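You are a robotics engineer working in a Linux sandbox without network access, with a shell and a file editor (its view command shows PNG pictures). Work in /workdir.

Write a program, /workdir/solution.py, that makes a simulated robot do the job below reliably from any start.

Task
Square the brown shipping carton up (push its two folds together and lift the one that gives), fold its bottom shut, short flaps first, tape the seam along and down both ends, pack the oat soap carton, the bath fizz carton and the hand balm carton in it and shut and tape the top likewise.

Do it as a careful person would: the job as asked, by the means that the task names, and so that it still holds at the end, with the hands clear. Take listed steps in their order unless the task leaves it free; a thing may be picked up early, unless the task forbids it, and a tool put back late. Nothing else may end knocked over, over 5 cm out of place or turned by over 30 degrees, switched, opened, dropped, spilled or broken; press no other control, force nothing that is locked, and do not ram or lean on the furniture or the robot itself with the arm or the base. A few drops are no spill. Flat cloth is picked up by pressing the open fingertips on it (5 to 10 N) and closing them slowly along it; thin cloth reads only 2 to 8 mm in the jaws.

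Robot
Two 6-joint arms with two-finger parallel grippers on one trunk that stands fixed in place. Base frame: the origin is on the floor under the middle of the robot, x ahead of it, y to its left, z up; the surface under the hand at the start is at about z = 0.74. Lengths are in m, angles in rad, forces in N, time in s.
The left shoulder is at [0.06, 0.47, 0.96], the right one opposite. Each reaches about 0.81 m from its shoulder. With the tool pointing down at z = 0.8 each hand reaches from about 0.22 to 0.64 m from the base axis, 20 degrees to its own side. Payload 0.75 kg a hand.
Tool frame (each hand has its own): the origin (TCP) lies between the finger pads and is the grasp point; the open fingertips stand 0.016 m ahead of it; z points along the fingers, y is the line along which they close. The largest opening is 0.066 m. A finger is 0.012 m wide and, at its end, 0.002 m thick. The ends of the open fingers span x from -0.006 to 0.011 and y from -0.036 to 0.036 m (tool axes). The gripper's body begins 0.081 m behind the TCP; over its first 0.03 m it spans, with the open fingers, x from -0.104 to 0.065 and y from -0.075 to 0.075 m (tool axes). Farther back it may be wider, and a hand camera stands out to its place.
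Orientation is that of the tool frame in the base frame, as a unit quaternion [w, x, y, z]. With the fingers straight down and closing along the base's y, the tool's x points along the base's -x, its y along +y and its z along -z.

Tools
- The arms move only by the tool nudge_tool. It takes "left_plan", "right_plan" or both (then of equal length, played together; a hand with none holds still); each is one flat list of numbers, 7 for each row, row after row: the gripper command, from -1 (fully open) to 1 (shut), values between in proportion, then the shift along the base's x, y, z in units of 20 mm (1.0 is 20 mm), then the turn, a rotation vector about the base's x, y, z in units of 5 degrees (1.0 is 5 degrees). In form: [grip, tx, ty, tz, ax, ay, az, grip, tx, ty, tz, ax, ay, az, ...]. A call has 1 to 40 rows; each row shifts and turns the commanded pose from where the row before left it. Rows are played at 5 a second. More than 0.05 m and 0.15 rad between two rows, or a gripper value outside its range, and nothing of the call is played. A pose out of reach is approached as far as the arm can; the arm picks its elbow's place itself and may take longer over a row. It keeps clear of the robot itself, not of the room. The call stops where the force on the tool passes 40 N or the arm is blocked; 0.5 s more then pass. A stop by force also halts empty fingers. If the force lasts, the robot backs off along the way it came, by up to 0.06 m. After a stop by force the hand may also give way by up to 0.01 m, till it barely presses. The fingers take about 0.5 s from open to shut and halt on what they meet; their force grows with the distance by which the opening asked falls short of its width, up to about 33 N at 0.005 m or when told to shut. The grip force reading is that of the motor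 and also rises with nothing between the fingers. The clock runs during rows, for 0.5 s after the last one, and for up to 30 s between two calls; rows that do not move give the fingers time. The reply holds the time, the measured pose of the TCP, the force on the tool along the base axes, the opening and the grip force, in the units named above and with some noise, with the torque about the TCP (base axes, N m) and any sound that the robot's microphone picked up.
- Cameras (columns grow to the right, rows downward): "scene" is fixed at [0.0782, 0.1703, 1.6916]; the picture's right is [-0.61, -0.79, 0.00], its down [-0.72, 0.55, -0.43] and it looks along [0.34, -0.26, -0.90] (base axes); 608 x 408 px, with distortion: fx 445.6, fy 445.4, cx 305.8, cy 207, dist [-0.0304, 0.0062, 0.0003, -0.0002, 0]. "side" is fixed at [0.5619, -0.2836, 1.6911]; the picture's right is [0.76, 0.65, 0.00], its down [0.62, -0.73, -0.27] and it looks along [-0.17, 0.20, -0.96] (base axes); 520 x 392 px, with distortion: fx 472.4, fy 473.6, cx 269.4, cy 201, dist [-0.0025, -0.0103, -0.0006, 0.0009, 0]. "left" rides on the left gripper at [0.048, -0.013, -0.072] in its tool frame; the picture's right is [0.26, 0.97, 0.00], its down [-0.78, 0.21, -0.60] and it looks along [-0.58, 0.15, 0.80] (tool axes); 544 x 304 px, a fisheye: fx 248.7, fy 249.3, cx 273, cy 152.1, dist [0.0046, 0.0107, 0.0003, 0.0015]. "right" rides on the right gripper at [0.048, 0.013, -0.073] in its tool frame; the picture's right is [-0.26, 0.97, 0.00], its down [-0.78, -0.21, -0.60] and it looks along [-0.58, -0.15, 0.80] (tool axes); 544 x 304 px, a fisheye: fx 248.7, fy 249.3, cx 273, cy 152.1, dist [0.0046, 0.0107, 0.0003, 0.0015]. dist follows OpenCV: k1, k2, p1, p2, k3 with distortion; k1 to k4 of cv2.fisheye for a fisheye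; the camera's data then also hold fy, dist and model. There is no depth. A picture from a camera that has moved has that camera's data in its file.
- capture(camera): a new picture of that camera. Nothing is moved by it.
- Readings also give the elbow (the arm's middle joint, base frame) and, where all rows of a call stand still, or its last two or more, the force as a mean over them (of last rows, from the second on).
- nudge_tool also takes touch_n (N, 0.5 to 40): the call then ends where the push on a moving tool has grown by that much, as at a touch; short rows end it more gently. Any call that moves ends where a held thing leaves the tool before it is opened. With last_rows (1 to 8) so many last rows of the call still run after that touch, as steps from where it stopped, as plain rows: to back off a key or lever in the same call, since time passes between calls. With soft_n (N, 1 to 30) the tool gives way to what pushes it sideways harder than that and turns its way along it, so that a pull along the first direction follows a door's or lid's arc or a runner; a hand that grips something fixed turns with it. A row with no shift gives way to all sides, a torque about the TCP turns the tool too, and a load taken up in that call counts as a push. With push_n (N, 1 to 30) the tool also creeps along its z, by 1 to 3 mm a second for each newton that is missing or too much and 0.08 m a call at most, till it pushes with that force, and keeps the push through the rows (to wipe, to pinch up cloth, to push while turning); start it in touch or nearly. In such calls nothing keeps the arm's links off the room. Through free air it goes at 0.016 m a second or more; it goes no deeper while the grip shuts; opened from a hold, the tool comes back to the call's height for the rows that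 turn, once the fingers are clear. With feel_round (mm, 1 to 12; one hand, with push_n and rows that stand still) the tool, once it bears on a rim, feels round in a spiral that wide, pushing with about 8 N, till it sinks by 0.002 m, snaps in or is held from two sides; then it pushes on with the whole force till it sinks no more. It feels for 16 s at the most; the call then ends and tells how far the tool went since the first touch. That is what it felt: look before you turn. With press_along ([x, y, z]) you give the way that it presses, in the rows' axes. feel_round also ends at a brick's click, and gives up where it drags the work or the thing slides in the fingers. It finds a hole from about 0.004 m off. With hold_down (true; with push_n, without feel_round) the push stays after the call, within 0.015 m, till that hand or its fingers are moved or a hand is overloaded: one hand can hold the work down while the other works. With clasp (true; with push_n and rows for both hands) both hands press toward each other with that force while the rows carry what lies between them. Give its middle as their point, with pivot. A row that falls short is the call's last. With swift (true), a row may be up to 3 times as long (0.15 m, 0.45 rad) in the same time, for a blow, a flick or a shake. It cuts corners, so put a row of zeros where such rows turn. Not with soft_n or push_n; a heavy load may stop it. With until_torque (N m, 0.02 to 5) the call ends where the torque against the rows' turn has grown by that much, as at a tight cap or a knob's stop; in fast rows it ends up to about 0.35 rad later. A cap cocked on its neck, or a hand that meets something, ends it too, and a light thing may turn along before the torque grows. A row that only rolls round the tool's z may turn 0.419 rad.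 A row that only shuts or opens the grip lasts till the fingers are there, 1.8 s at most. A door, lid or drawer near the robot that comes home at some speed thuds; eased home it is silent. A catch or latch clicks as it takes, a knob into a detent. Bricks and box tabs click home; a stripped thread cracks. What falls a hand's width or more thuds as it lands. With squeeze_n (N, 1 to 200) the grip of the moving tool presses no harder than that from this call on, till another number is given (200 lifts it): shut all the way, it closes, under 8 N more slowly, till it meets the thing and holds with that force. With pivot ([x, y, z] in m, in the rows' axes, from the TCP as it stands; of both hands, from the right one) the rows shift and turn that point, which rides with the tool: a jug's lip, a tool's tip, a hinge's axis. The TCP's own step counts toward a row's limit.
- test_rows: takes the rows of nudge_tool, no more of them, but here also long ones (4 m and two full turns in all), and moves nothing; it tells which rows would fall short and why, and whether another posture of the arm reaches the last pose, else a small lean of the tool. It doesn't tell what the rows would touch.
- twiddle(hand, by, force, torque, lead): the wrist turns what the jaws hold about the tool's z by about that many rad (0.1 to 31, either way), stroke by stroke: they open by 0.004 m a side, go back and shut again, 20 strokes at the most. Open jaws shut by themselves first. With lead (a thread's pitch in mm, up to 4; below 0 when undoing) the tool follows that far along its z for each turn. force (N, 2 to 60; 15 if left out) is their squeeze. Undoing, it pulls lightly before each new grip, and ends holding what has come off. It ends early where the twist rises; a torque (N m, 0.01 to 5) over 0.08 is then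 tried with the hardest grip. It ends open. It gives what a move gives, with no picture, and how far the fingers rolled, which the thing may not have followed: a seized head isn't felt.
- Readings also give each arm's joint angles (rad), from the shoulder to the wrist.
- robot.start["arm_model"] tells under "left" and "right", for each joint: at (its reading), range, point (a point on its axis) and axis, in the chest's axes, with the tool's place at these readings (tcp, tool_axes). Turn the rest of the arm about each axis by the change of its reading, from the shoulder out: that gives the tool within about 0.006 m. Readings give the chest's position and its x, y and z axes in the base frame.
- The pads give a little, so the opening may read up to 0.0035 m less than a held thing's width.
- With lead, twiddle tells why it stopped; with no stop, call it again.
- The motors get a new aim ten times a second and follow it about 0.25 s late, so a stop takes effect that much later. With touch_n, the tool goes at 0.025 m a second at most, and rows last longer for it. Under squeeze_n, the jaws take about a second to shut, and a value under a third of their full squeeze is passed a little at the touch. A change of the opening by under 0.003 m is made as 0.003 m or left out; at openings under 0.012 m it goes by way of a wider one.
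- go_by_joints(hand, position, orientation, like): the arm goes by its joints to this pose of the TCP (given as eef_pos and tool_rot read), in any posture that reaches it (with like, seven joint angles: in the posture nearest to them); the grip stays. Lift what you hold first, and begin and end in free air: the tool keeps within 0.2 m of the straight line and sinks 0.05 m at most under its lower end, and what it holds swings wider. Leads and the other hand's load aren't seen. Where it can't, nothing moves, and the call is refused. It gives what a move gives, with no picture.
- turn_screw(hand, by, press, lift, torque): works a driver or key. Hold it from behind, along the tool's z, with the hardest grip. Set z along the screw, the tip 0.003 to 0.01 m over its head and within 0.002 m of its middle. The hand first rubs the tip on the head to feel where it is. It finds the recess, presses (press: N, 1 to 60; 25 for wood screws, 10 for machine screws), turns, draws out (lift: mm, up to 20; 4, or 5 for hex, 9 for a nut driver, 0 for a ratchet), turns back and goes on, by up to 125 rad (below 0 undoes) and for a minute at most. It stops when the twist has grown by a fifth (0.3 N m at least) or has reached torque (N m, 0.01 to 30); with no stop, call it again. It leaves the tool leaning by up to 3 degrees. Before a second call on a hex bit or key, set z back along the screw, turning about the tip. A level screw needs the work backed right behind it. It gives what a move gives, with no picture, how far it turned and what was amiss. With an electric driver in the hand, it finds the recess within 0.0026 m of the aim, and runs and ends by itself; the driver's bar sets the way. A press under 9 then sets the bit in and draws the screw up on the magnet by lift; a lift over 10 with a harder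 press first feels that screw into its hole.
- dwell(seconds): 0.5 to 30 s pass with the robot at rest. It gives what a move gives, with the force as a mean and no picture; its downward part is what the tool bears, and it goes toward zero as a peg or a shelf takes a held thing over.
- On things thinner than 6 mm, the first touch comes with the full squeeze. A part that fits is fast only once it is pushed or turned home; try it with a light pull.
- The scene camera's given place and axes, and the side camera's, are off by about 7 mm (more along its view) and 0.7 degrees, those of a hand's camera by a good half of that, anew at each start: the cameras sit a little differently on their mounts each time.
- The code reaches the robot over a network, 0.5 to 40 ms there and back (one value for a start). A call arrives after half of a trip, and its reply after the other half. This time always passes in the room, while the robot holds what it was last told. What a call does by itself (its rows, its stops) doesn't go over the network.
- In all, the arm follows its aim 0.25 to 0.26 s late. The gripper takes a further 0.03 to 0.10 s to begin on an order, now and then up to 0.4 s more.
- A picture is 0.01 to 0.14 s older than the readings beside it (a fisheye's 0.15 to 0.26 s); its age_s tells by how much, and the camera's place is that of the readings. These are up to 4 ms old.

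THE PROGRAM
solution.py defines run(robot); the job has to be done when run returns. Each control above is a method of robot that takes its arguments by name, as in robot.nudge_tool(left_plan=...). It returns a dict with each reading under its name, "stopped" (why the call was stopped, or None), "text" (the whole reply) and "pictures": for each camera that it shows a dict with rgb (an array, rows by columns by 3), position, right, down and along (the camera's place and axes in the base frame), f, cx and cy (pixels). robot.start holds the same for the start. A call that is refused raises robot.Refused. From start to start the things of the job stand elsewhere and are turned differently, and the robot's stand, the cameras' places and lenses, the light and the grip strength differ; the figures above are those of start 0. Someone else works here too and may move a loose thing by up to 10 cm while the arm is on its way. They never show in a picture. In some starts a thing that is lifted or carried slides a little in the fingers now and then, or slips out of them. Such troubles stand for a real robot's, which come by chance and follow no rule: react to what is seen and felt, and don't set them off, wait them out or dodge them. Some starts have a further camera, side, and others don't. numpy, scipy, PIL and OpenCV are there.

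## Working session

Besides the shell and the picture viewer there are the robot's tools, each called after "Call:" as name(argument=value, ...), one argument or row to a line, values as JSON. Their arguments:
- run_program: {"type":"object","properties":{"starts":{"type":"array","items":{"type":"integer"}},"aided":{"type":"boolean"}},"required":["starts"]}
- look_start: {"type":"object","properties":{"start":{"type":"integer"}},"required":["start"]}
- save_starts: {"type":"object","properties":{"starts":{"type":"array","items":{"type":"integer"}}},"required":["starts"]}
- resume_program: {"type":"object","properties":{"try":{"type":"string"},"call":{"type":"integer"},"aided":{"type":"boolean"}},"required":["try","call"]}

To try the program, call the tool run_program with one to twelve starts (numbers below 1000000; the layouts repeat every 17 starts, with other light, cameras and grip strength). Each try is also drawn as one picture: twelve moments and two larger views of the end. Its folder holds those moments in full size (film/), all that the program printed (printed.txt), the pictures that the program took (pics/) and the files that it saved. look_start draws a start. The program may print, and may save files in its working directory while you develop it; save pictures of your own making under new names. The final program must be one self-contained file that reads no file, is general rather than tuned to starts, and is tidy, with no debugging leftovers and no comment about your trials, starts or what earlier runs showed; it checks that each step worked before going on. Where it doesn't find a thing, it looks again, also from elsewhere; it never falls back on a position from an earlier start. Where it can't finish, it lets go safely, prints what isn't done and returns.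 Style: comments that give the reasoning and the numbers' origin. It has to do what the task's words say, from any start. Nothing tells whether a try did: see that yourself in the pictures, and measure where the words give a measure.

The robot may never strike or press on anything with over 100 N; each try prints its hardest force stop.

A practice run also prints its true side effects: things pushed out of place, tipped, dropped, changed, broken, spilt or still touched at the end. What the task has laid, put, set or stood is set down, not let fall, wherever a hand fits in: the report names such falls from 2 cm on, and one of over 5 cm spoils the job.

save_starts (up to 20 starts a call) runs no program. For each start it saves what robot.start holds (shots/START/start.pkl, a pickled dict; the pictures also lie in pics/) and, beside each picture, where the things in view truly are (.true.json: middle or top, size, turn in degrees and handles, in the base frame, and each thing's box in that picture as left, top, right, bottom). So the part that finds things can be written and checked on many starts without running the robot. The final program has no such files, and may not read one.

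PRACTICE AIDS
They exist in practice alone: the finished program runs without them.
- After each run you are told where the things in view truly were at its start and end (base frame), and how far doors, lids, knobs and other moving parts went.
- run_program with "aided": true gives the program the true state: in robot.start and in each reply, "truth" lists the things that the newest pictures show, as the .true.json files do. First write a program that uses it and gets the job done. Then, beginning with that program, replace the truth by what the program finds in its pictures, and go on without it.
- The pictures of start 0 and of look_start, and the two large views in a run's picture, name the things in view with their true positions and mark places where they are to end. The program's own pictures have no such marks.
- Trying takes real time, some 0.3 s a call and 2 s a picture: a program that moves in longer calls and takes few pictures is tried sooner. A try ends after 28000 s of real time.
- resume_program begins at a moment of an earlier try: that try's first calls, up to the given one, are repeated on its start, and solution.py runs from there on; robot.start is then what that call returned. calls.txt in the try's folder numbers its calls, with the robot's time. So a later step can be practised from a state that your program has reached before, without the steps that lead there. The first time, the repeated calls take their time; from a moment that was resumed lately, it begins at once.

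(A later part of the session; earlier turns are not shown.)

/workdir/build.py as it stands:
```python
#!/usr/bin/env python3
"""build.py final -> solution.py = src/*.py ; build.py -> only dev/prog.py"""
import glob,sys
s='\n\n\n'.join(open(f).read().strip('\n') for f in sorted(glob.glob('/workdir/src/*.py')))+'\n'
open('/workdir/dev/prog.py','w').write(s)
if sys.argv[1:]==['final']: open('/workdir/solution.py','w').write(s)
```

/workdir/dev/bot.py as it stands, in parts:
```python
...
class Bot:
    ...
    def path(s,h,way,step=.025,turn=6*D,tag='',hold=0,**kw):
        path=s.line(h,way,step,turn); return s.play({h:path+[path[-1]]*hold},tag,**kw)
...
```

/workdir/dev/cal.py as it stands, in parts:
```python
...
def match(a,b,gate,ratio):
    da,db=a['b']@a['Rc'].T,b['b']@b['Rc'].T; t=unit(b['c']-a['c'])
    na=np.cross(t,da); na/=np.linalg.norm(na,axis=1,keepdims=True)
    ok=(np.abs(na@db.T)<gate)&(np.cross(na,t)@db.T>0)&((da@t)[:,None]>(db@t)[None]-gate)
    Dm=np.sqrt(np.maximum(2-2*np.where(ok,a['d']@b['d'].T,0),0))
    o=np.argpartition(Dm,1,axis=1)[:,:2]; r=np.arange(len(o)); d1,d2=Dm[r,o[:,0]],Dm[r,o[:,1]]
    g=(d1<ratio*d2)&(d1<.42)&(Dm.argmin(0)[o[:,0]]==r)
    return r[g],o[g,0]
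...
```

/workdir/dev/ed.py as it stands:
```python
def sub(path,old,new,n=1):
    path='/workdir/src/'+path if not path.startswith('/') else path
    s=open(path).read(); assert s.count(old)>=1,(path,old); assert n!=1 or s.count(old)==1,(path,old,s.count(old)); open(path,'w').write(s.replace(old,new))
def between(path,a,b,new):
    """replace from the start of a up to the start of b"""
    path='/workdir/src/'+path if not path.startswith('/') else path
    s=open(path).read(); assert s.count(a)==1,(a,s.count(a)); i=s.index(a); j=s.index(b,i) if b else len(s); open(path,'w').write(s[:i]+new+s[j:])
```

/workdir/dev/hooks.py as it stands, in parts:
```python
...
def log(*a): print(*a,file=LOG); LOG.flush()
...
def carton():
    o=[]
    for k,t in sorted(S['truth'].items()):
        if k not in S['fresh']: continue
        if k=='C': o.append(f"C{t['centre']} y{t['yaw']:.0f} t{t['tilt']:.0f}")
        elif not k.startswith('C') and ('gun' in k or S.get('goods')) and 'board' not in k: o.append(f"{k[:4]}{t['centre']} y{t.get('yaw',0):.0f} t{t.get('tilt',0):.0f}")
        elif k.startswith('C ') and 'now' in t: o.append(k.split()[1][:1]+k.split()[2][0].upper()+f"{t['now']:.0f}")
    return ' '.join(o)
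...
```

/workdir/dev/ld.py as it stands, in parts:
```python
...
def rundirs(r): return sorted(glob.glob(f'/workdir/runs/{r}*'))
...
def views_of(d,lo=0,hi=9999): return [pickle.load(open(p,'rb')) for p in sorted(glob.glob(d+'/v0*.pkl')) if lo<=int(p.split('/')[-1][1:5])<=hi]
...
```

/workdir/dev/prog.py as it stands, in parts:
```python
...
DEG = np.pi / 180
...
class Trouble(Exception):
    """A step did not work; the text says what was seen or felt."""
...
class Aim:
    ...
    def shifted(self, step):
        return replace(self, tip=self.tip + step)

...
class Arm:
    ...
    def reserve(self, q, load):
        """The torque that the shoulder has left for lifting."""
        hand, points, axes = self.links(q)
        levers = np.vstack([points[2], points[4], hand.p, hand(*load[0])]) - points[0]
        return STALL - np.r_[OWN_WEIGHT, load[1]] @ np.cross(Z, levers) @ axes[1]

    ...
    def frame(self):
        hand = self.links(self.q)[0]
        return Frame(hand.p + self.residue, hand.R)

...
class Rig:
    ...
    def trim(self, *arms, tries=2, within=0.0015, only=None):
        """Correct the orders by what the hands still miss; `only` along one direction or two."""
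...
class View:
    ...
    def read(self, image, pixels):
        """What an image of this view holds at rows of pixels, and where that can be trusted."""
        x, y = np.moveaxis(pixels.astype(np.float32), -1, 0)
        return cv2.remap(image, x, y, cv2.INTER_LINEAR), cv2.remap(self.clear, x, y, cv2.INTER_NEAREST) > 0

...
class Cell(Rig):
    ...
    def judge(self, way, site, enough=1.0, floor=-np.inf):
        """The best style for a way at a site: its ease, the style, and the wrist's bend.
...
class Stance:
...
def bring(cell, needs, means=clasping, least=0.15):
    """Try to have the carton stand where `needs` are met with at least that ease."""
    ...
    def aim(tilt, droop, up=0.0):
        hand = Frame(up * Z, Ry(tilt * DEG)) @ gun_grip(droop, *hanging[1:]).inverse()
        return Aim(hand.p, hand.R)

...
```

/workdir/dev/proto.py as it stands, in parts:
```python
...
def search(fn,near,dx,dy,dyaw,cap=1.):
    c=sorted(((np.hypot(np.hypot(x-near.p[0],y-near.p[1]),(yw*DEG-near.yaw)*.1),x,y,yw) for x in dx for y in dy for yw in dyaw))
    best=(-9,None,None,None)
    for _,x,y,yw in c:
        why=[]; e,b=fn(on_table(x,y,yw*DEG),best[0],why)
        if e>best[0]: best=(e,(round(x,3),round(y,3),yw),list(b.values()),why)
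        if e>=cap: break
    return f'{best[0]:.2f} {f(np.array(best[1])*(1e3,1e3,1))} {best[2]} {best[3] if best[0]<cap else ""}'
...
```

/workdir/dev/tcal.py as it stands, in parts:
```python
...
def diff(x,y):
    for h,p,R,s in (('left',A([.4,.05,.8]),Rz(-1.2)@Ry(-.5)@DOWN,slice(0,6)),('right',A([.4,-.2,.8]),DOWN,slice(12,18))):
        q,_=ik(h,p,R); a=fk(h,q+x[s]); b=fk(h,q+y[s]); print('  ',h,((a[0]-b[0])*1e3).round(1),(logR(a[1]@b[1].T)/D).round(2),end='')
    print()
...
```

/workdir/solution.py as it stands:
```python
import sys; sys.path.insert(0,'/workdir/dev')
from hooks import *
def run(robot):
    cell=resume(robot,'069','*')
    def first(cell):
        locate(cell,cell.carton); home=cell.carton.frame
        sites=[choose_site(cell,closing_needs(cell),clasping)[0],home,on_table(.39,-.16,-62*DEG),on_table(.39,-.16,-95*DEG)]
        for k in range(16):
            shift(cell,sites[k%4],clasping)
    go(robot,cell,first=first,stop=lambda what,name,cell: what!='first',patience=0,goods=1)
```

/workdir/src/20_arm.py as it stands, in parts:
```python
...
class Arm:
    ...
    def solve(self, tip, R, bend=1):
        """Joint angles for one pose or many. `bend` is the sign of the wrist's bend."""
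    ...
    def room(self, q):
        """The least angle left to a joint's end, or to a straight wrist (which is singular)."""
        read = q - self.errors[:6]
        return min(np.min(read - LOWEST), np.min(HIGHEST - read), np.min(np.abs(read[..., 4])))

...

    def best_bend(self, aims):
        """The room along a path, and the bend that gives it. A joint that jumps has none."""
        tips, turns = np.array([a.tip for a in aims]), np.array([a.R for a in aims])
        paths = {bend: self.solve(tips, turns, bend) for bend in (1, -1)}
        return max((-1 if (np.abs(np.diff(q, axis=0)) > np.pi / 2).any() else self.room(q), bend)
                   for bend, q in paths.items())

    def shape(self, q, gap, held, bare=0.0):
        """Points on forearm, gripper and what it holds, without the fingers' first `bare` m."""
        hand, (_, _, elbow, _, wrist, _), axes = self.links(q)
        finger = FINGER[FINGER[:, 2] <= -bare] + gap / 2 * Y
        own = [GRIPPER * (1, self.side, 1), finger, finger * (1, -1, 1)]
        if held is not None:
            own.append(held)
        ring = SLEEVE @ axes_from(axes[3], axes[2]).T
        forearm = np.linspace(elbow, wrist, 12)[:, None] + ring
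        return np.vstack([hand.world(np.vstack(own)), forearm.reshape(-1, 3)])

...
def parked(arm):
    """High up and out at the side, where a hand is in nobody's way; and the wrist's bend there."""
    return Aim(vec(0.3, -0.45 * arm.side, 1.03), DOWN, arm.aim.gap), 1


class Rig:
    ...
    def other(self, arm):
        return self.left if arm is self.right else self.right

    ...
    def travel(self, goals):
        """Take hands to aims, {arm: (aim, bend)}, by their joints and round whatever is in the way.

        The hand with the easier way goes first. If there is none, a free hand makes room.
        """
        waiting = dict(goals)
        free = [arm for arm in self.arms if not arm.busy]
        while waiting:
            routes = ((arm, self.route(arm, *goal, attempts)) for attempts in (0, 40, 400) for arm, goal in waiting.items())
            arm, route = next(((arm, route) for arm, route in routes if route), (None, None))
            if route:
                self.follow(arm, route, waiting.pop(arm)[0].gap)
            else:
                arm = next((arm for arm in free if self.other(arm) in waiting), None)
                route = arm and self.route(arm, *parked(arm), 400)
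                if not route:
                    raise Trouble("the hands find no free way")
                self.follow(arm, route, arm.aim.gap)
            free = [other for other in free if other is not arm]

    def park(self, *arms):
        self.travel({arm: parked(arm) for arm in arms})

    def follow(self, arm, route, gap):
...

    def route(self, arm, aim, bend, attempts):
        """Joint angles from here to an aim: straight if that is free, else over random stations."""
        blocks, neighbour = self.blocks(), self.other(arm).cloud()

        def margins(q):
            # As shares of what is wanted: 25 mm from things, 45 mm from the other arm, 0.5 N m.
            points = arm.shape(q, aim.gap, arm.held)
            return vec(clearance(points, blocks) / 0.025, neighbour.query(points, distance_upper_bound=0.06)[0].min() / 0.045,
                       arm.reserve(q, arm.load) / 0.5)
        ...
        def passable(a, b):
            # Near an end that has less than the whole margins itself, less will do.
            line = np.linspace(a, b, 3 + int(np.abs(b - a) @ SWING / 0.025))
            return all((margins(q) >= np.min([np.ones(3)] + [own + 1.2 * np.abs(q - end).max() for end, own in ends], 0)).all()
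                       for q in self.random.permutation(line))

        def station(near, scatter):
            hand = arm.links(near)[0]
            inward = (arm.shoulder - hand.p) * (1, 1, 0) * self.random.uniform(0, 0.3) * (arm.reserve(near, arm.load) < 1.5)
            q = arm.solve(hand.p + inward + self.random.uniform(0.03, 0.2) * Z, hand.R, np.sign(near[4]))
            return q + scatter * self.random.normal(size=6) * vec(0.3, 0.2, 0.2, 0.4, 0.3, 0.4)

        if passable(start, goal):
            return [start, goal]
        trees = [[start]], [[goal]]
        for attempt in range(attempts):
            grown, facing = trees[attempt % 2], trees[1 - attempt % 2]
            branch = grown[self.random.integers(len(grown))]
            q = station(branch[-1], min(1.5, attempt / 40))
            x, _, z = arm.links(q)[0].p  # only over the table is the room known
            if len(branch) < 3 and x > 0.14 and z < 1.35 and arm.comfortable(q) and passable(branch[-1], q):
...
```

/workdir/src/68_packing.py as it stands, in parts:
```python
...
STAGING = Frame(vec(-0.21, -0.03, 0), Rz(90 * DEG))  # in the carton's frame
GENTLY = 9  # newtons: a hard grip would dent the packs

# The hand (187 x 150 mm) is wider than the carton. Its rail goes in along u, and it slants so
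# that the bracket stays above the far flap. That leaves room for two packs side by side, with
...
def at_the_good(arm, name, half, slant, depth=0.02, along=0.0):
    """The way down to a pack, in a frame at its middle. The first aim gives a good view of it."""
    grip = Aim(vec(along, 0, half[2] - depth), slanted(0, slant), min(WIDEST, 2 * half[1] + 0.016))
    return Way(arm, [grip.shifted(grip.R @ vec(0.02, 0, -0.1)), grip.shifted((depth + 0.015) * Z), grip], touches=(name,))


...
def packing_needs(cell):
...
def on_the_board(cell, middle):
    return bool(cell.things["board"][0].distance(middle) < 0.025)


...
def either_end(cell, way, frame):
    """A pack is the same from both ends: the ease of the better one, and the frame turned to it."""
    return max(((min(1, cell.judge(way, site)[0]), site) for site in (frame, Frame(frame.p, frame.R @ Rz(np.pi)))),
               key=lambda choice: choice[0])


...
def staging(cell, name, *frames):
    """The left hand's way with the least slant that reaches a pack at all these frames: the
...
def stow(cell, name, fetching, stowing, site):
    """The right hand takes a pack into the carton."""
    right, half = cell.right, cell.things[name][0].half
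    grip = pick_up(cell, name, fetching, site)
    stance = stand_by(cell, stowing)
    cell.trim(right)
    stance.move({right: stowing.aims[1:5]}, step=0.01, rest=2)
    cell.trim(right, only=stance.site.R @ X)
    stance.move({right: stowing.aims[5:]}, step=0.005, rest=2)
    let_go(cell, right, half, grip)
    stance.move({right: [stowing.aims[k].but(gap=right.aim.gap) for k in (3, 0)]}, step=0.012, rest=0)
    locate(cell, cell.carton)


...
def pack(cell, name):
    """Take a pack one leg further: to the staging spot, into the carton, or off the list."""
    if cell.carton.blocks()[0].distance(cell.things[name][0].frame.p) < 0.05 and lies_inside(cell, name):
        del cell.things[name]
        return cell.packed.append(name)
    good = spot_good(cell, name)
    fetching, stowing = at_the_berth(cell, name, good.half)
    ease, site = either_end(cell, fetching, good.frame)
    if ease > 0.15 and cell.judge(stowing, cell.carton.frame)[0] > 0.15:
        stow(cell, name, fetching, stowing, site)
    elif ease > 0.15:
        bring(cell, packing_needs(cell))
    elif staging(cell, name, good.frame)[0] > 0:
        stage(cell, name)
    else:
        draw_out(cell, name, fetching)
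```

```bash
cd /workdir && python3 - <<'E'
import sys; sys.path.insert(0,'/workdir/dev')
from ed import *
between('20_arm.py','    def best_bend(','    def shape(','''    def best_bend(self, aims):
        """The room along a path, and the bend that gives it. A joint that jumps has none.
        With 12 degrees of room, the present bend is kept."""
        tips, turns = np.array([a.tip for a in aims]), np.array([a.R for a in aims])
        paths = {bend: self.solve(tips, turns, bend) for bend in (self.bend, -self.bend)}
        return max(((-1 if (np.abs(np.diff(q, axis=0)) > np.pi / 2).any() else self.room(q), bend) for bend, q in paths.items()),
                   key=lambda choice: min(choice[0], 12 * DEG))

''')
between('20_arm.py','        waiting = dict(goals)','    def park(','''        waiting, refusals = dict(goals), 0
        free = [arm for arm in self.arms if not arm.busy]
        while waiting:
            routes = ((arm, self.route(arm, *goal, attempts, straight=not refusals))
                      for attempts in (0, 40, 400) for arm, goal in waiting.items())
            arm, route = next(((arm, route) for arm, route in routes if route), (None, None))
            if route:
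                try:
                    self.follow(arm, route, waiting[arm][0].gap)
                    del waiting[arm]
                except Refusal:
                    refusals += 1
                    if refusals > 3:
                        raise
            else:
                arm = next((arm for arm in free if self.other(arm) in waiting), None)
                route = arm and self.route(arm, *parked(arm), 400)
                if not route:
                    raise Trouble("the hands find no free way")
                self.follow(arm, route, arm.aim.gap)
            free = [other for other in free if other is not arm]

''')
sub('20_arm.py','def route(self, arm, aim, bend, attempts):','def route(self, arm, aim, bend, attempts, straight=True):')
sub('20_arm.py','        if passable(start, goal):','        if straight and passable(start, goal):')
E
./build.py; grep -n "STEP\|PRINT" runs/069_start6/log.txt | cut -c1-120
```

```text
1:STEP finding the things take_stock wall 0s
73:STEP squaring the carton up square wall 72s
114:STEP standing it on its top roll wall 142s
146:STEP closing its bottom close wall 183s
351:STEP closing its bottom close wall 513s
361:STEP turning it over roll wall 519s
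454:STEP packing the oat soap carton pack wall 639s
504:STEP packing the oat soap carton pack wall 683s
510:STEP packing the bath fizz carton pack wall 686s
536:PRINT Trouble while packing the bath fizz carton: the bath fizz carton slipped out of the right hand
539:STEP packing the bath fizz carton recover wall 708s
559:STEP packing the bath fizz carton pack wall 723s
605:STEP packing the bath fizz carton pack wall 767s
611:STEP packing the hand balm carton pack wall 770s
722:STEP packing the hand balm carton pack wall 885s
772:STEP packing the hand balm carton pack wall 930s
778:STEP closing its top close wall 932s
977:STEP closing its top close wall 1323s
987:STEP clearing the hands <lambda> wall 1328s
994:PRINT The carton is packed and taped shut.
```

```bash
cd /workdir && sed -n 454,610p runs/069_start6/log.txt | grep -v " go \|nu init\|nu look\|nu follow\|^MARK" | sed "s/ bB[-0-9]* .*rW[0-9]*//; s/ red [^t]*t[0-9]*//; s/ hand\[[^t]*t[0-9]*//" | cut -c1-170
```

```text
STEP packing the oat soap carton pack wall 639s
#412 ca init:43 t608   C[0.47, -0.248, 0.792] y-79 t90 bT1 bW92 fT1 lB90 lT0 lW88 rB90 rT-0 rW88 bath[0.393, 0.069, 0.768] y-120 t0 cart[0.665, -0.308, 0.873] y-90 t0 oat
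#415 ca init:43 t610   C[0.47, -0.248, 0.792] y-79 t90 bT1 bW92 fT1 lB90 lT0 lW88 rB90 rT-0 rW88 bath[0.393, 0.069, 0.768] y-120 t0 cart[0.665, -0.308, 0.873] y-90 t0 oat
#422 ca init:43 t619   C[0.47, -0.248, 0.792] y-79 t90 bB90 bT1 bW92 fB90 fT1 lB90 lT0 lW88 bath[0.393, 0.069, 0.768] y-120 t0 oat [0.33, 0.123, 0.764] y-120 t0
   there oat  [-1.0 0.2 0.9] 0.2 truth [-6 -1 0] -0.1
#423 nu pick_up:2067 t620 r[0.329 0.132 0.798] e[-1 -1 2][-0 0 -0] F[-2 -5 -0] w66 
#424 nu pick_up:2068 t622 r[0.331 0.133 0.796] e[1 1 0][0 0 0] F[-2 -3 1] w66 
#425 nu pick_up:2068 t623 r[0.331 0.130 0.789] e[1 -3 -7][-0 0 -0] F[1 3 0] w66 
#427 ca init:43 t624   C[0.47, -0.248, 0.792] y-79 t90 bB90 bT1 bW92 fB90 fT1 lB90 lT0 lW88 bath[0.393, 0.069, 0.768] y-120 t0 oat [0.33, 0.123, 0.764] y-120 t0
   there oat  [0.5 0.5 0.1] 0.0 truth [-6 0 0] -0.1
#428 nu pick_up:2070 t626 r[0.331 0.132 0.766] e[1 -1 -1][0 -0 -0] F[-1 -2 0] w66 
#429 nu pick_up:2071 t627 r[0.330 0.134 0.769] e[0 1 1][-0 0 0] F[1 -0 0] w66 
#430 nu pick_up:2071 t628 r[0.329 0.131 0.761] e[-0 -2 -6][-0 0 0] F[2 4 -1] w66 
#431 nu pick_up:2072 t631 r[0.329 0.129 0.758] e[-1 -4 -9][-1 0 0] F[1 2 0] w51 
#432 nu pick_up:2078 t633 r[0.329 0.127 0.822] e[-1 -6 -15][-1 0 -0] F[-1 1 -3] w51 
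#438 ca init:43 t639   C[0.47, -0.248, 0.792] y-79 t90 bath[0.393, 0.069, 0.768] y-120 t0 oat [0.409, -0.236, 0.983] y-169 t1
   confirm upright found 0.71 off [-1.5 -1.8] -0.4 truth [-1 -5] 0.4
#439 nu stow:2156 t640 r[0.411 -0.234 0.978] e[-1 -0 -2][-0 0 -0] F[1 1 -2] w51 
#440 nu stow:2156 t642 r[0.411 -0.234 0.981] e[-0 -0 1][0 -0 -0] F[1 1 -2] w51 
#441 nu stow:2157 t646 r[0.421 -0.220 0.819] e[-0 2 4][0 -0 0] F[-2 -2 0] w51 
#442 nu stow:2158 t647 r[0.422 -0.220 0.819] e[1 1 4][0 -0 1] F[0 1 -1] w51 
#443 nu stow:2159 t650 r[0.423 -0.228 0.784] e[1 -2 5][0 -0 0] F[0 1 -2] w51 
#444 nu let_go:2086 t652 r[0.423 -0.228 0.783] e[0 -2 4][0 -0 0] F[2 1 -0] w64 
#445 nu stow:2161 t656 r[0.410 -0.233 0.983] e[-1 1 3][0 -0 0] F[1 -0 -2] w64 
#448 ca init:43 t658   C[0.47, -0.246, 0.792] y-79 t90 bath[0.393, 0.069, 0.768] y-120 t0 oat [0.421, -0.233, 0.762] y-168 t5
#452 ca init:43 t661   C[0.47, -0.246, 0.792] y-79 t90 bath[0.393, 0.069, 0.768] y-120 t0 oat [0.421, -0.233, 0.762] y-168 t5
   find upright n2 (0.06,) found 0.61 at [391 -264] -78.2 off [-1 -0] 0.1 truth [2 -4] 0.8 h-2.0 skew -1.8 flaps [0 0 0 0] 0.2s
#453 ca peek:47 t661   C[0.47, -0.246, 0.792] y-79 t90 bath[0.393, 0.069, 0.768] y-120 t0 oat [0.421, -0.233, 0.762] y-168 t5
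STEP packing the oat soap carton pack wall 683s
#456 ca init:43 t664   C[0.47, -0.246, 0.792] y-79 t90 bath[0.393, 0.069, 0.768] y-120 t0 oat [0.421, -0.233, 0.762] y-168 t5
#457 ca peek:47 t664   C[0.47, -0.246, 0.792] y-79 t90 bath[0.393, 0.069, 0.768] y-120 t0 oat [0.421, -0.233, 0.762] y-168 t5
STEP packing the bath fizz carton pack wall 686s
#460 ca init:43 t667   C[0.47, -0.246, 0.792] y-79 t90 bath[0.393, 0.069, 0.768] y-120 t0 oat [0.421, -0.233, 0.762] y-168 t5
#463 ca init:43 t670   C[0.47, -0.246, 0.792] y-79 t90 bath[0.393, 0.069, 0.768] y-120 t0 oat [0.421, -0.233, 0.762] y-168 t5
#466 nu pick_up:2065 t674 r[0.371 -0.248 0.989] e[3 -0 2][0 -0 -0] F[-2 -0 0] w64 
#470 ca init:43 t678   C[0.47, -0.246, 0.792] y-79 t90 bath[0.393, 0.069, 0.768] y-120 t0 oat [0.421, -0.233, 0.762] y-168 t5
   there bath [-1.4 0.2 -0.2] -0.0 truth [-6 -1 1] -0.3
#471 nu pick_up:2067 t680 r[0.396 0.088 0.806] e[-1 1 2][0 0 -0] F[-3 -3 1] w64 
#472 nu pick_up:2068 t681 r[0.398 0.087 0.805] e[1 1 1][0 -0 0] F[-1 -1 2] w64 
#473 nu pick_up:2068 t682 r[0.397 0.085 0.801] e[-0 -2 -2][-0 0 -0] F[0 -0 0] w64 
#475 ca init:43 t684   C[0.47, -0.246, 0.792] y-79 t90 bB90 bT1 bW92 fB90 fT1 lB90 lT-1 lW88 bath[0.393, 0.069, 0.768] y-120 t0 oat [0.421, -0.233, 0.762] y-168 t5
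   there bath [-0.1 -0.0 -0.3] 0.2 truth [-6 -1 0] -0.0
#476 nu pick_up:2070 t686 r[0.397 0.084 0.770] e[-0 -2 -2][-0 0 -0] F[-0 -0 0] w64 
#477 nu pick_up:2071 t687 r[0.398 0.085 0.771] e[1 -1 -1][0 -0 -0] F[-0 -2 1] w64 
#478 nu pick_up:2072 t689 r[0.398 0.087 0.771] e[1 0 -1][0 -0 -0] F[0 -0 2] w47 
#479 nu pick_up:2078 t691 r[0.395 0.082 0.828] e[-2 -4 -14][-1 1 0] F[1 2 -3] w47 
REFUSED go_by_joints:551 the bath fizz carton slipped out of the right hand
PRINT Trouble while packing the bath fizz carton: the bath fizz carton slipped out of the right hand
#480 ca peek:47 t691   C[0.47, -0.246, 0.792] y-79 t90 bB90 bT1 bW92 fB90 fT1 lB90 lT-1 lW88 rT-0 bath[0.421, 0.066, 0.768] y-124 t0 cart[0.665, -0.308, 0.873] y-90 t0 oa
STEP packing the bath fizz carton recover wall 708s
#481 nu back_off:2238 t695 l[0.295 0.470 1.040] e[1 -0 5][-0 -1 0] F[1 0 -1] w66 | r[0.460 0.022 0.993] e[7 1 13][1 -1 -1] F[-3 -5 -1] w52 
#485 ca init:43 t700   C[0.47, -0.246, 0.792] y-79 t90 bath[0.421, 0.066, 0.768] y-124 t0 oat [0.421, -0.233, 0.762] y-168 t5
#489 ca init:43 t704   C[0.47, -0.246, 0.792] y-79 t90 bath[0.421, 0.066, 0.768] y-124 t0 oat [0.421, -0.233, 0.762] y-168 t5
#492 ca init:43 t707   C[0.47, -0.246, 0.792] y-79 t90 bath[0.421, 0.066, 0.768] y-124 t0 oat [0.421, -0.233, 0.762] y-168 t5
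   find upright n3 (0.12,) found 0.70 at [391 -263] -78.7 off [-1 -0] -0.5 truth [1 -4] 0.3 h-1.3 skew -0.8 flaps [0 0 0 0] 0.4s
   find upright n3 (0.12,) found 0.70 at [391 -263] -78.7 off [-1 -0] -0.5 truth [1 -4] 0.3 h-1.3 skew -0.8 flaps [0 0 0 0] 0.4s
   find upright n3 (0.12,) found 0.57 at [391 -264] -78.8 off [-0 -1] -0.7 truth [2 -4] 0.2 h-0.8 skew -2.0 flaps [96 102 0 0] 0.4s
   find upright n3 (0.12,) found 0.57 at [391 -264] -78.8 off [-0 -0] -0.6 truth [2 -4] 0.2 h-0.8 skew -2.0 flaps [62 65 0 0] 0.5s
   find upright n3 (0.12,) found 0.26 at [387 -261] -78.8 off [-4 -3] -0.6 truth [-2 -7] 0.2 h1.9 skew -0.6 flaps [91 101 27 20] 0.4s
#493 ca peek:47 t707   C[0.47, -0.246, 0.792] y-79 t90 bath[0.421, 0.066, 0.768] y-124 t0 oat [0.421, -0.233, 0.762] y-168 t5
STEP packing the bath fizz carton pack wall 723s
#496 ca init:43 t712   C[0.47, -0.246, 0.792] y-79 t90 bT1 bW92 fB90 fT1 lB90 lT-1 lW88 rT-0 rW88 bath[0.421, 0.066, 0.768] y-124 t0 cart[0.665, -0.308, 0.873] y-90 t0 oa
#499 nu pick_up:2065 t715 r[0.440 -0.260 1.038] e[2 -2 2][-0 -1 -0] F[0 -1 -1] w66 
#503 ca init:43 t719   C[0.47, -0.246, 0.792] y-79 t90 bath[0.421, 0.066, 0.768] y-124 t0 oat [0.421, -0.233, 0.762] y-168 t5
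   there bath [-0.6 1.0 -0.5] 0.2 truth [-7 -1 1] -0.5
#504 nu pick_up:2067 t721 r[0.424 0.082 0.807] e[-2 0 2][0 -0 0] F[-3 -5 0] w66 
#505 nu pick_up:2068 t722 r[0.427 0.082 0.805] e[1 0 1][-0 0 -0] F[-3 -4 0] w66 
#507 ca init:43 t723   C[0.47, -0.246, 0.792] y-79 t90 bath[0.421, 0.066, 0.768] y-124 t0 cart[0.665, -0.308, 0.873] y-90 t0 oat [0.421, -0.233, 0.762] y-168 t5
   there bath [0.4 -0.1 -0.7] 0.2 truth [-6 -1 1] -0.3
#508 nu pick_up:2070 t726 r[0.424 0.084 0.775] e[-2 2 2][0 0 -0] F[-3 -2 4] w66 
#509 nu pick_up:2071 t727 r[0.424 0.085 0.773] e[-2 3 0][0 -0 0] F[-1 2 6] w66 
#510 nu pick_up:2071 t728 r[0.423 0.084 0.772] e[-3 2 -0][-0 -0 1] F[-3 -0 4] w66 
#511 nu pick_up:2072 t730 r[0.429 0.078 0.770] e[3 -4 -2][-1 0 -0] F[-0 -1 4] w47 
#512 nu pick_up:2078 t732 r[0.432 0.071 0.824] e[6 -11 -19][-2 1 -1] F[1 1 -2] w47 
#519 ca init:43 t740   C[0.47, -0.246, 0.792] y-79 t90 bath[0.408, -0.286, 0.976] y-169 t1 oat [0.421, -0.233, 0.762] y-168 t5
   confirm upright found 0.74 off [-2.1 -1.7] -0.1 truth [-1 -6] 0.2
#520 nu stow:2156 t741 r[0.419 -0.281 0.978] e[-1 -0 -2][-0 0 0] F[-0 -1 -3] w47 
#521 nu stow:2156 t742 r[0.421 -0.280 0.980] e[0 1 -0][0 0 0] F[-0 0 -2] w47 
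#522 nu stow:2157 t747 r[0.436 -0.288 0.819] e[1 0 4][0 -0 -0] F[-0 0 -0] w47 
#523 nu stow:2159 t749 r[0.433 -0.283 0.781] e[-1 1 2][-0 -0 0] F[-2 -2 -1] w47 
#524 nu let_go:2086 t751 r[0.433 -0.282 0.781] e[-0 1 2][-0 -0 0] F[-1 -1 1] w60 
#525 nu stow:2161 t755 r[0.422 -0.279 0.983] e[1 2 3][0 -0 0] F[-0 1 -1] w60 
#528 ca init:43 t757   C[0.47, -0.246, 0.792] y-79 t90 bath[0.42, -0.286, 0.767] y-169 t4 oat [0.421, -0.232, 0.762] y-169 t5
#532 ca init:43 t761   C[0.47, -0.246, 0.792] y-79 t90 bath[0.42, -0.286, 0.767] y-169 t4 oat [0.421, -0.232, 0.762] y-169 t5
   find upright n2 (0.06,) found 0.67 at [389 -260] -79.0 off [-2 -1] -0.3 truth [-1 -5] 0.0 h-0.7 skew -1.7 flaps [0 0 0 0] 0.3s
#533 ca peek:47 t761   C[0.47, -0.246, 0.792] y-79 t90 bath[0.42, -0.286, 0.767] y-169 t4 oat [0.421, -0.232, 0.762] y-169 t5
STEP packing the bath fizz carton pack wall 767s
#536 ca init:43 t764   C[0.47, -0.246, 0.792] y-79 t90 bath[0.42, -0.286, 0.767] y-169 t4 oat [0.421, -0.232, 0.762] y-169 t5
#537 ca peek:47 t764   C[0.47, -0.246, 0.792] y-79 t90 bath[0.42, -0.286, 0.767] y-169 t4 oat [0.421, -0.232, 0.762] y-169 t5
```

```bash
cd /workdir/dev && cat > a.py <<'E'
exec(open('/workdir/dev/ld.py').read())
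import pickle
for d in rundirs('067')+rundirs('069'):
    L=open(d+'/log.txt').read().split('\n')
    for k,l in enumerate(L):
        if l.startswith('   there') and 'pick_up' in L[k+1] and 'pick_up' in L[k+2] and any('there' in x for x in L[k-9:k]):
            n=int(re.match(r'#(\d+)',L[k-1])[1])
            try: v=views_of(d,n,n)[0]
            except IndexError: continue
            a=v.arm; 
            rows=[x for x in L[k+1:k+7] if 'pick_up' in x]
            es=[re.search(r' e(\[.*?\])',x)[1] for x in rows[-2:] if ' e[' in x]
            q=v.angles+a.errors[:6] if hasattr(v,'angles') else a.q
            print(d[-11:],n,a.name[0],l.split()[1],f'{a.reserve(q,(np.zeros(3),1.0)):.2f}',*es)
E
python3 a.py | sort -k5 -n | head -30
```

```text
/069_start6 507 r bath 0.19 [3 -4 -2] [6 -11 -19]
/069_start6 427 r oat 0.24 [-1 -4 -9] [-1 -6 -15]
/069_start5 440 l oat 0.40 [-1 2 -3] [-1 1 -10]
069_start16 671 l oat 0.41 [1 -1 1] [-0 1 -10]
/069_start6 475 r bath 0.43 [1 0 -1] [-2 -4 -14]
/069_start6 625 l hand 0.46 [-3 3 -5] [-3 4 -11]
/069_start1 606 l oat 0.49 [-0 0 -2] [-1 1 -9]
/069_start1 764 l hand 0.69 [1 -1 0] [-1 1 -10]
069_start11 817 r oat 0.69 [0 -2 -3] [0 -3 -13]
/069_start1 796 r hand 0.74 [1 1 1] [1 -3 -8]
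/069_start1 686 l bath 0.89 [-2 0 -4] [-2 2 -12]
069_start12 492 l oat 0.93 [0 -1 -0] [-2 2 -9]
/069_start1 719 r bath 1.00 [1 1 1] [0 -2 -7]
/069_start1 641 r oat 1.10 [1 -0 -1] [0 -3 -6]
069_start15 881 r hand 1.17 [-1 -2 -4] [-2 -2 -9]
069_start12 567 l bath 1.20 [-1 1 -3] [-2 2 -10]
069_start16 816 r bath 1.36 [-1 -4 -4] [-2 -6 -9]
069_start15 803 r bath 1.42 [-0 -3 -4] [-1 -3 -9]
/069_start9 993 r oat 1.44 [1 2 -0] [-1 -1 -9]
069_start16 785 l bath 1.46 [2 -1 1] [-1 1 -7]
069_start16 704 r oat 1.47 [1 -4 -2] [1 -4 -6]
069_start15 724 r oat 1.50 [-0 -2 -2] [-1 -2 -5]
/069_start5 630 l bath 1.53 [1 1 -0] [-2 2 -9]
069_start12 639 l hand 1.60 [1 -1 -1] [-1 1 -7]
069_start15 849 l hand 1.72 [0 0 -1] [-2 2 -9]
/069_start5 727 l hand 2.10 [1 -1 -0] [-1 -1 -6]
069_start12 668 r hand 2.23 [-1 -2 -3] [-2 -2 -7]
/069_start5 758 r hand 2.33 [3 1 -0] [-0 -3 -6]
/069_start6 657 r hand 2.35 [0 -1 -1] [1 -2 -4]
069_start11 959 l hand 2.37 [1 -0 -0]
```

```bash
cd /workdir && python3 - <<'E'
import sys; sys.path.insert(0,'/workdir/dev')
from ed import *
sub('68_packing.py','''grip.shifted((depth + 0.015) * Z), grip], touches=(name,))''','''grip.shifted((depth + 0.015) * Z), grip],
               touches=(name,), load=A_PACK)''')
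sub('68_packing.py','''GENTLY = 9  # newtons: a hard grip would dent the packs
''','''GENTLY = 9  # newtons: a hard grip would dent the packs
A_PACK = np.zeros(3), 1.0  # its weight, as a load on the arm
''')
sub('68_packing.py','''    cell.trim(right, only=stance.site.R @ X)
''','''    cell.trim(right, only=(stance.site.R @ X, Z))
''')
sub('68_packing.py','''    ease, site = either_end(cell, fetching, good.frame)
    if ease > 0.15 and cell.judge(stowing, cell.carton.frame)[0] > 0.15:
        stow(cell, name, fetching, stowing, site)
    elif ease > 0.15:
        bring(cell, packing_needs(cell))
    elif staging(cell, name, good.frame)[0] > 0:
''','''    (ease, site), relay = either_end(cell, fetching, good.frame), staging(cell, name, good.frame)[0]
    # Stretched as far as the board, the right arm sags; then the left one had better help.
    handy = ease > (0.6 if relay > 0.3 and on_the_board(cell, good.frame.p) else 0.15)
    if handy and cell.judge(stowing, cell.carton.frame)[0] > 0.15:
        stow(cell, name, fetching, stowing, site)
    elif handy:
        bring(cell, packing_needs(cell))
    elif relay > 0:
''')
E
./build.py; (cd dev; nohup python3 sites.py 0 1 2 3 4 5 6 7 8 > /tmp/s1.txt 2>&1 & nohup python3 sites.py 9 10 11 12 13 14 15 16 > /tmp/s2.txt 2>&1 &) ; W=200 ./sf 069_start11 60 110
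```

```text
   find flat n18 (0.22, 1.1519173063162575) found 0.83 at [442 -160] -119.9 off [10 42] -29.9 truth [0 -2] 0.1 h-1.5 skew 0.0
#69 ca peek:47 t66   C[444, -161, 742] y-120 t0 bB0 bT0 bW178 fB0 fT0 lB0 rB-0 rW2
STEP squaring the carton up square wall 69s
   confirm flat found 0.65 off [-0.3 -1.0] 0.6 truth [0 -3] 0.7
#78 nu carry:1445 t87 l[481 -088 763] e[1 2 0][0 0 0] F[-3 2 1] w0 | r[358 -307 769] e[0 1 2][0 0 0] F[1 0 1] w66 
#79 nu carry:1446 t88 l[479 -092 763] e[-2 -2 0][0 0 -0] F[-3 3 1] w0 | r[358 -308 766] e[0 0 -1][0 0 0] F[1 1 1] w66 
#80 nu carry:1446 t90 l[480 -091 763] e[0 -1 0][0 0 0] F[-2 3 1] w0 
#81 nu carry:1447 t92 l[480 -091 749] e[0 -1 1][0 1 0] F[-1 0 14] w0 | r[359 -308 753] e[1 0 1][0 0 0] F[-2 1 25] w66 
#82 nu carry:1450 t97 l[381 -121 750] e[29 13 2][-1 0 3] F[3 4 12] w0 | r[346 -378 754] e[6 5 2][0 -1 1] F[5 5 10] w65 
PRINT Trouble while squaring the carton up: something holds the left hand back
#83 ca peek:47 t97   C[374, -0.2, 742] y-98 t0 bB0 bT0 bW178 fB0 fT0 lB0 lT0 lW2
STEP squaring the carton up recover wall 96s
#84 nu back_off:2238 t103 l[383 -119 940] e[2 2 -9][1 1 0] F[0 0 -2] w0 | r[336 -396 954] e[0 -1 0][0 0 -0] F[0 0 -2] w66 
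   find flat n4 (0.12,) found 0.81 at [370 -201] -97.1 off [71 -42] 22.1 truth [-1 -2] 0.9 h1.0 skew 0.0
   find flat n4 (0.12,) found 0.81 at [370 -201] -97.1 off [71 -42] 22.1 truth [-1 -2] 0.9 h1.0 skew 0.0
   find bottom up n4 (0.12,) found 0.24 at [327 -116] -95.2 off [18 -121] 24.0 truth [-78 -134] 2.8 h2.8 skew -4.6
   find lying n4 (0.12,) found 0.23 at [380 -123] -97.8 off [-2 -72] 21.5 truth [-80 -3] 0.2 h-5.7 skew 12.3
   find lying n4 (0.12,) found 0.19 at [478 -141] -95.6 off [-34 23] 23.6 truth [-75 96] 2.4 h4.7 skew 17.3
   find lying n4 (0.12,) found 0.25 at [368 -202] -97.1 off [73 -43] 22.1 truth [1 -4] 0.9 h6.2 skew 34.3
   find lying n4 (0.12,) found 0.29 at [369 -199] -96.6 off [70 -44] 22.6 truth [-2 -4] 1.4 h1.1 skew 44.9
   find lying n4 (0.12,) found 0.36 at [369 -200] -97.9 off [71 -44] 21.3 truth [-2 -4] 0.1 h2.1 skew 67.5
#99 ca peek:47 t116   C[372, -202, 742] y-98 t0 bB0 bT0 bW178 fB0 fT0 lB0 lT0 lW2
STEP squaring the carton up square wall 116s
   confirm flat found 0.81 off [-0.2 0.2] 0.4 truth [-1 -2] 1.3
#103 nu carry:1445 t128 r[360 -272 768] e[-1 1 1][0 0 0] F[0 0 1] w66 
#104 nu carry:1446 t130 r[360 -273 766] e[-1 1 -1][0 0 0] F[-1 -2 2] w66 
#105 nu carry:1446 t131 r[362 -274 767] e[1 -1 0][0 0 0] F[0 0 0] w66 
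#106 nu carry:1447 t133 r[363 -273 753] e[2 0 1][0 0 0] F[1 2 17] w66 
#107 nu carry:1450 t134 r[353 -284 753] e[3 1 1][0 0 -0] F[4 4 5] w66 
#108 nu carry:1454 t136 r[350 -286 753] e[0 -1 1][0 0 -0] F[4 2 5] w66 
#109 nu carry:1457 t137 r[351 -286 753] e[1 -1 1][0 0 1] F[-6 -3 15] w66 
#110 nu carry:1458 t140 r[353 -287 871] e[3 -2 -1][0 0 0] F[0 0 -3] w66 
```

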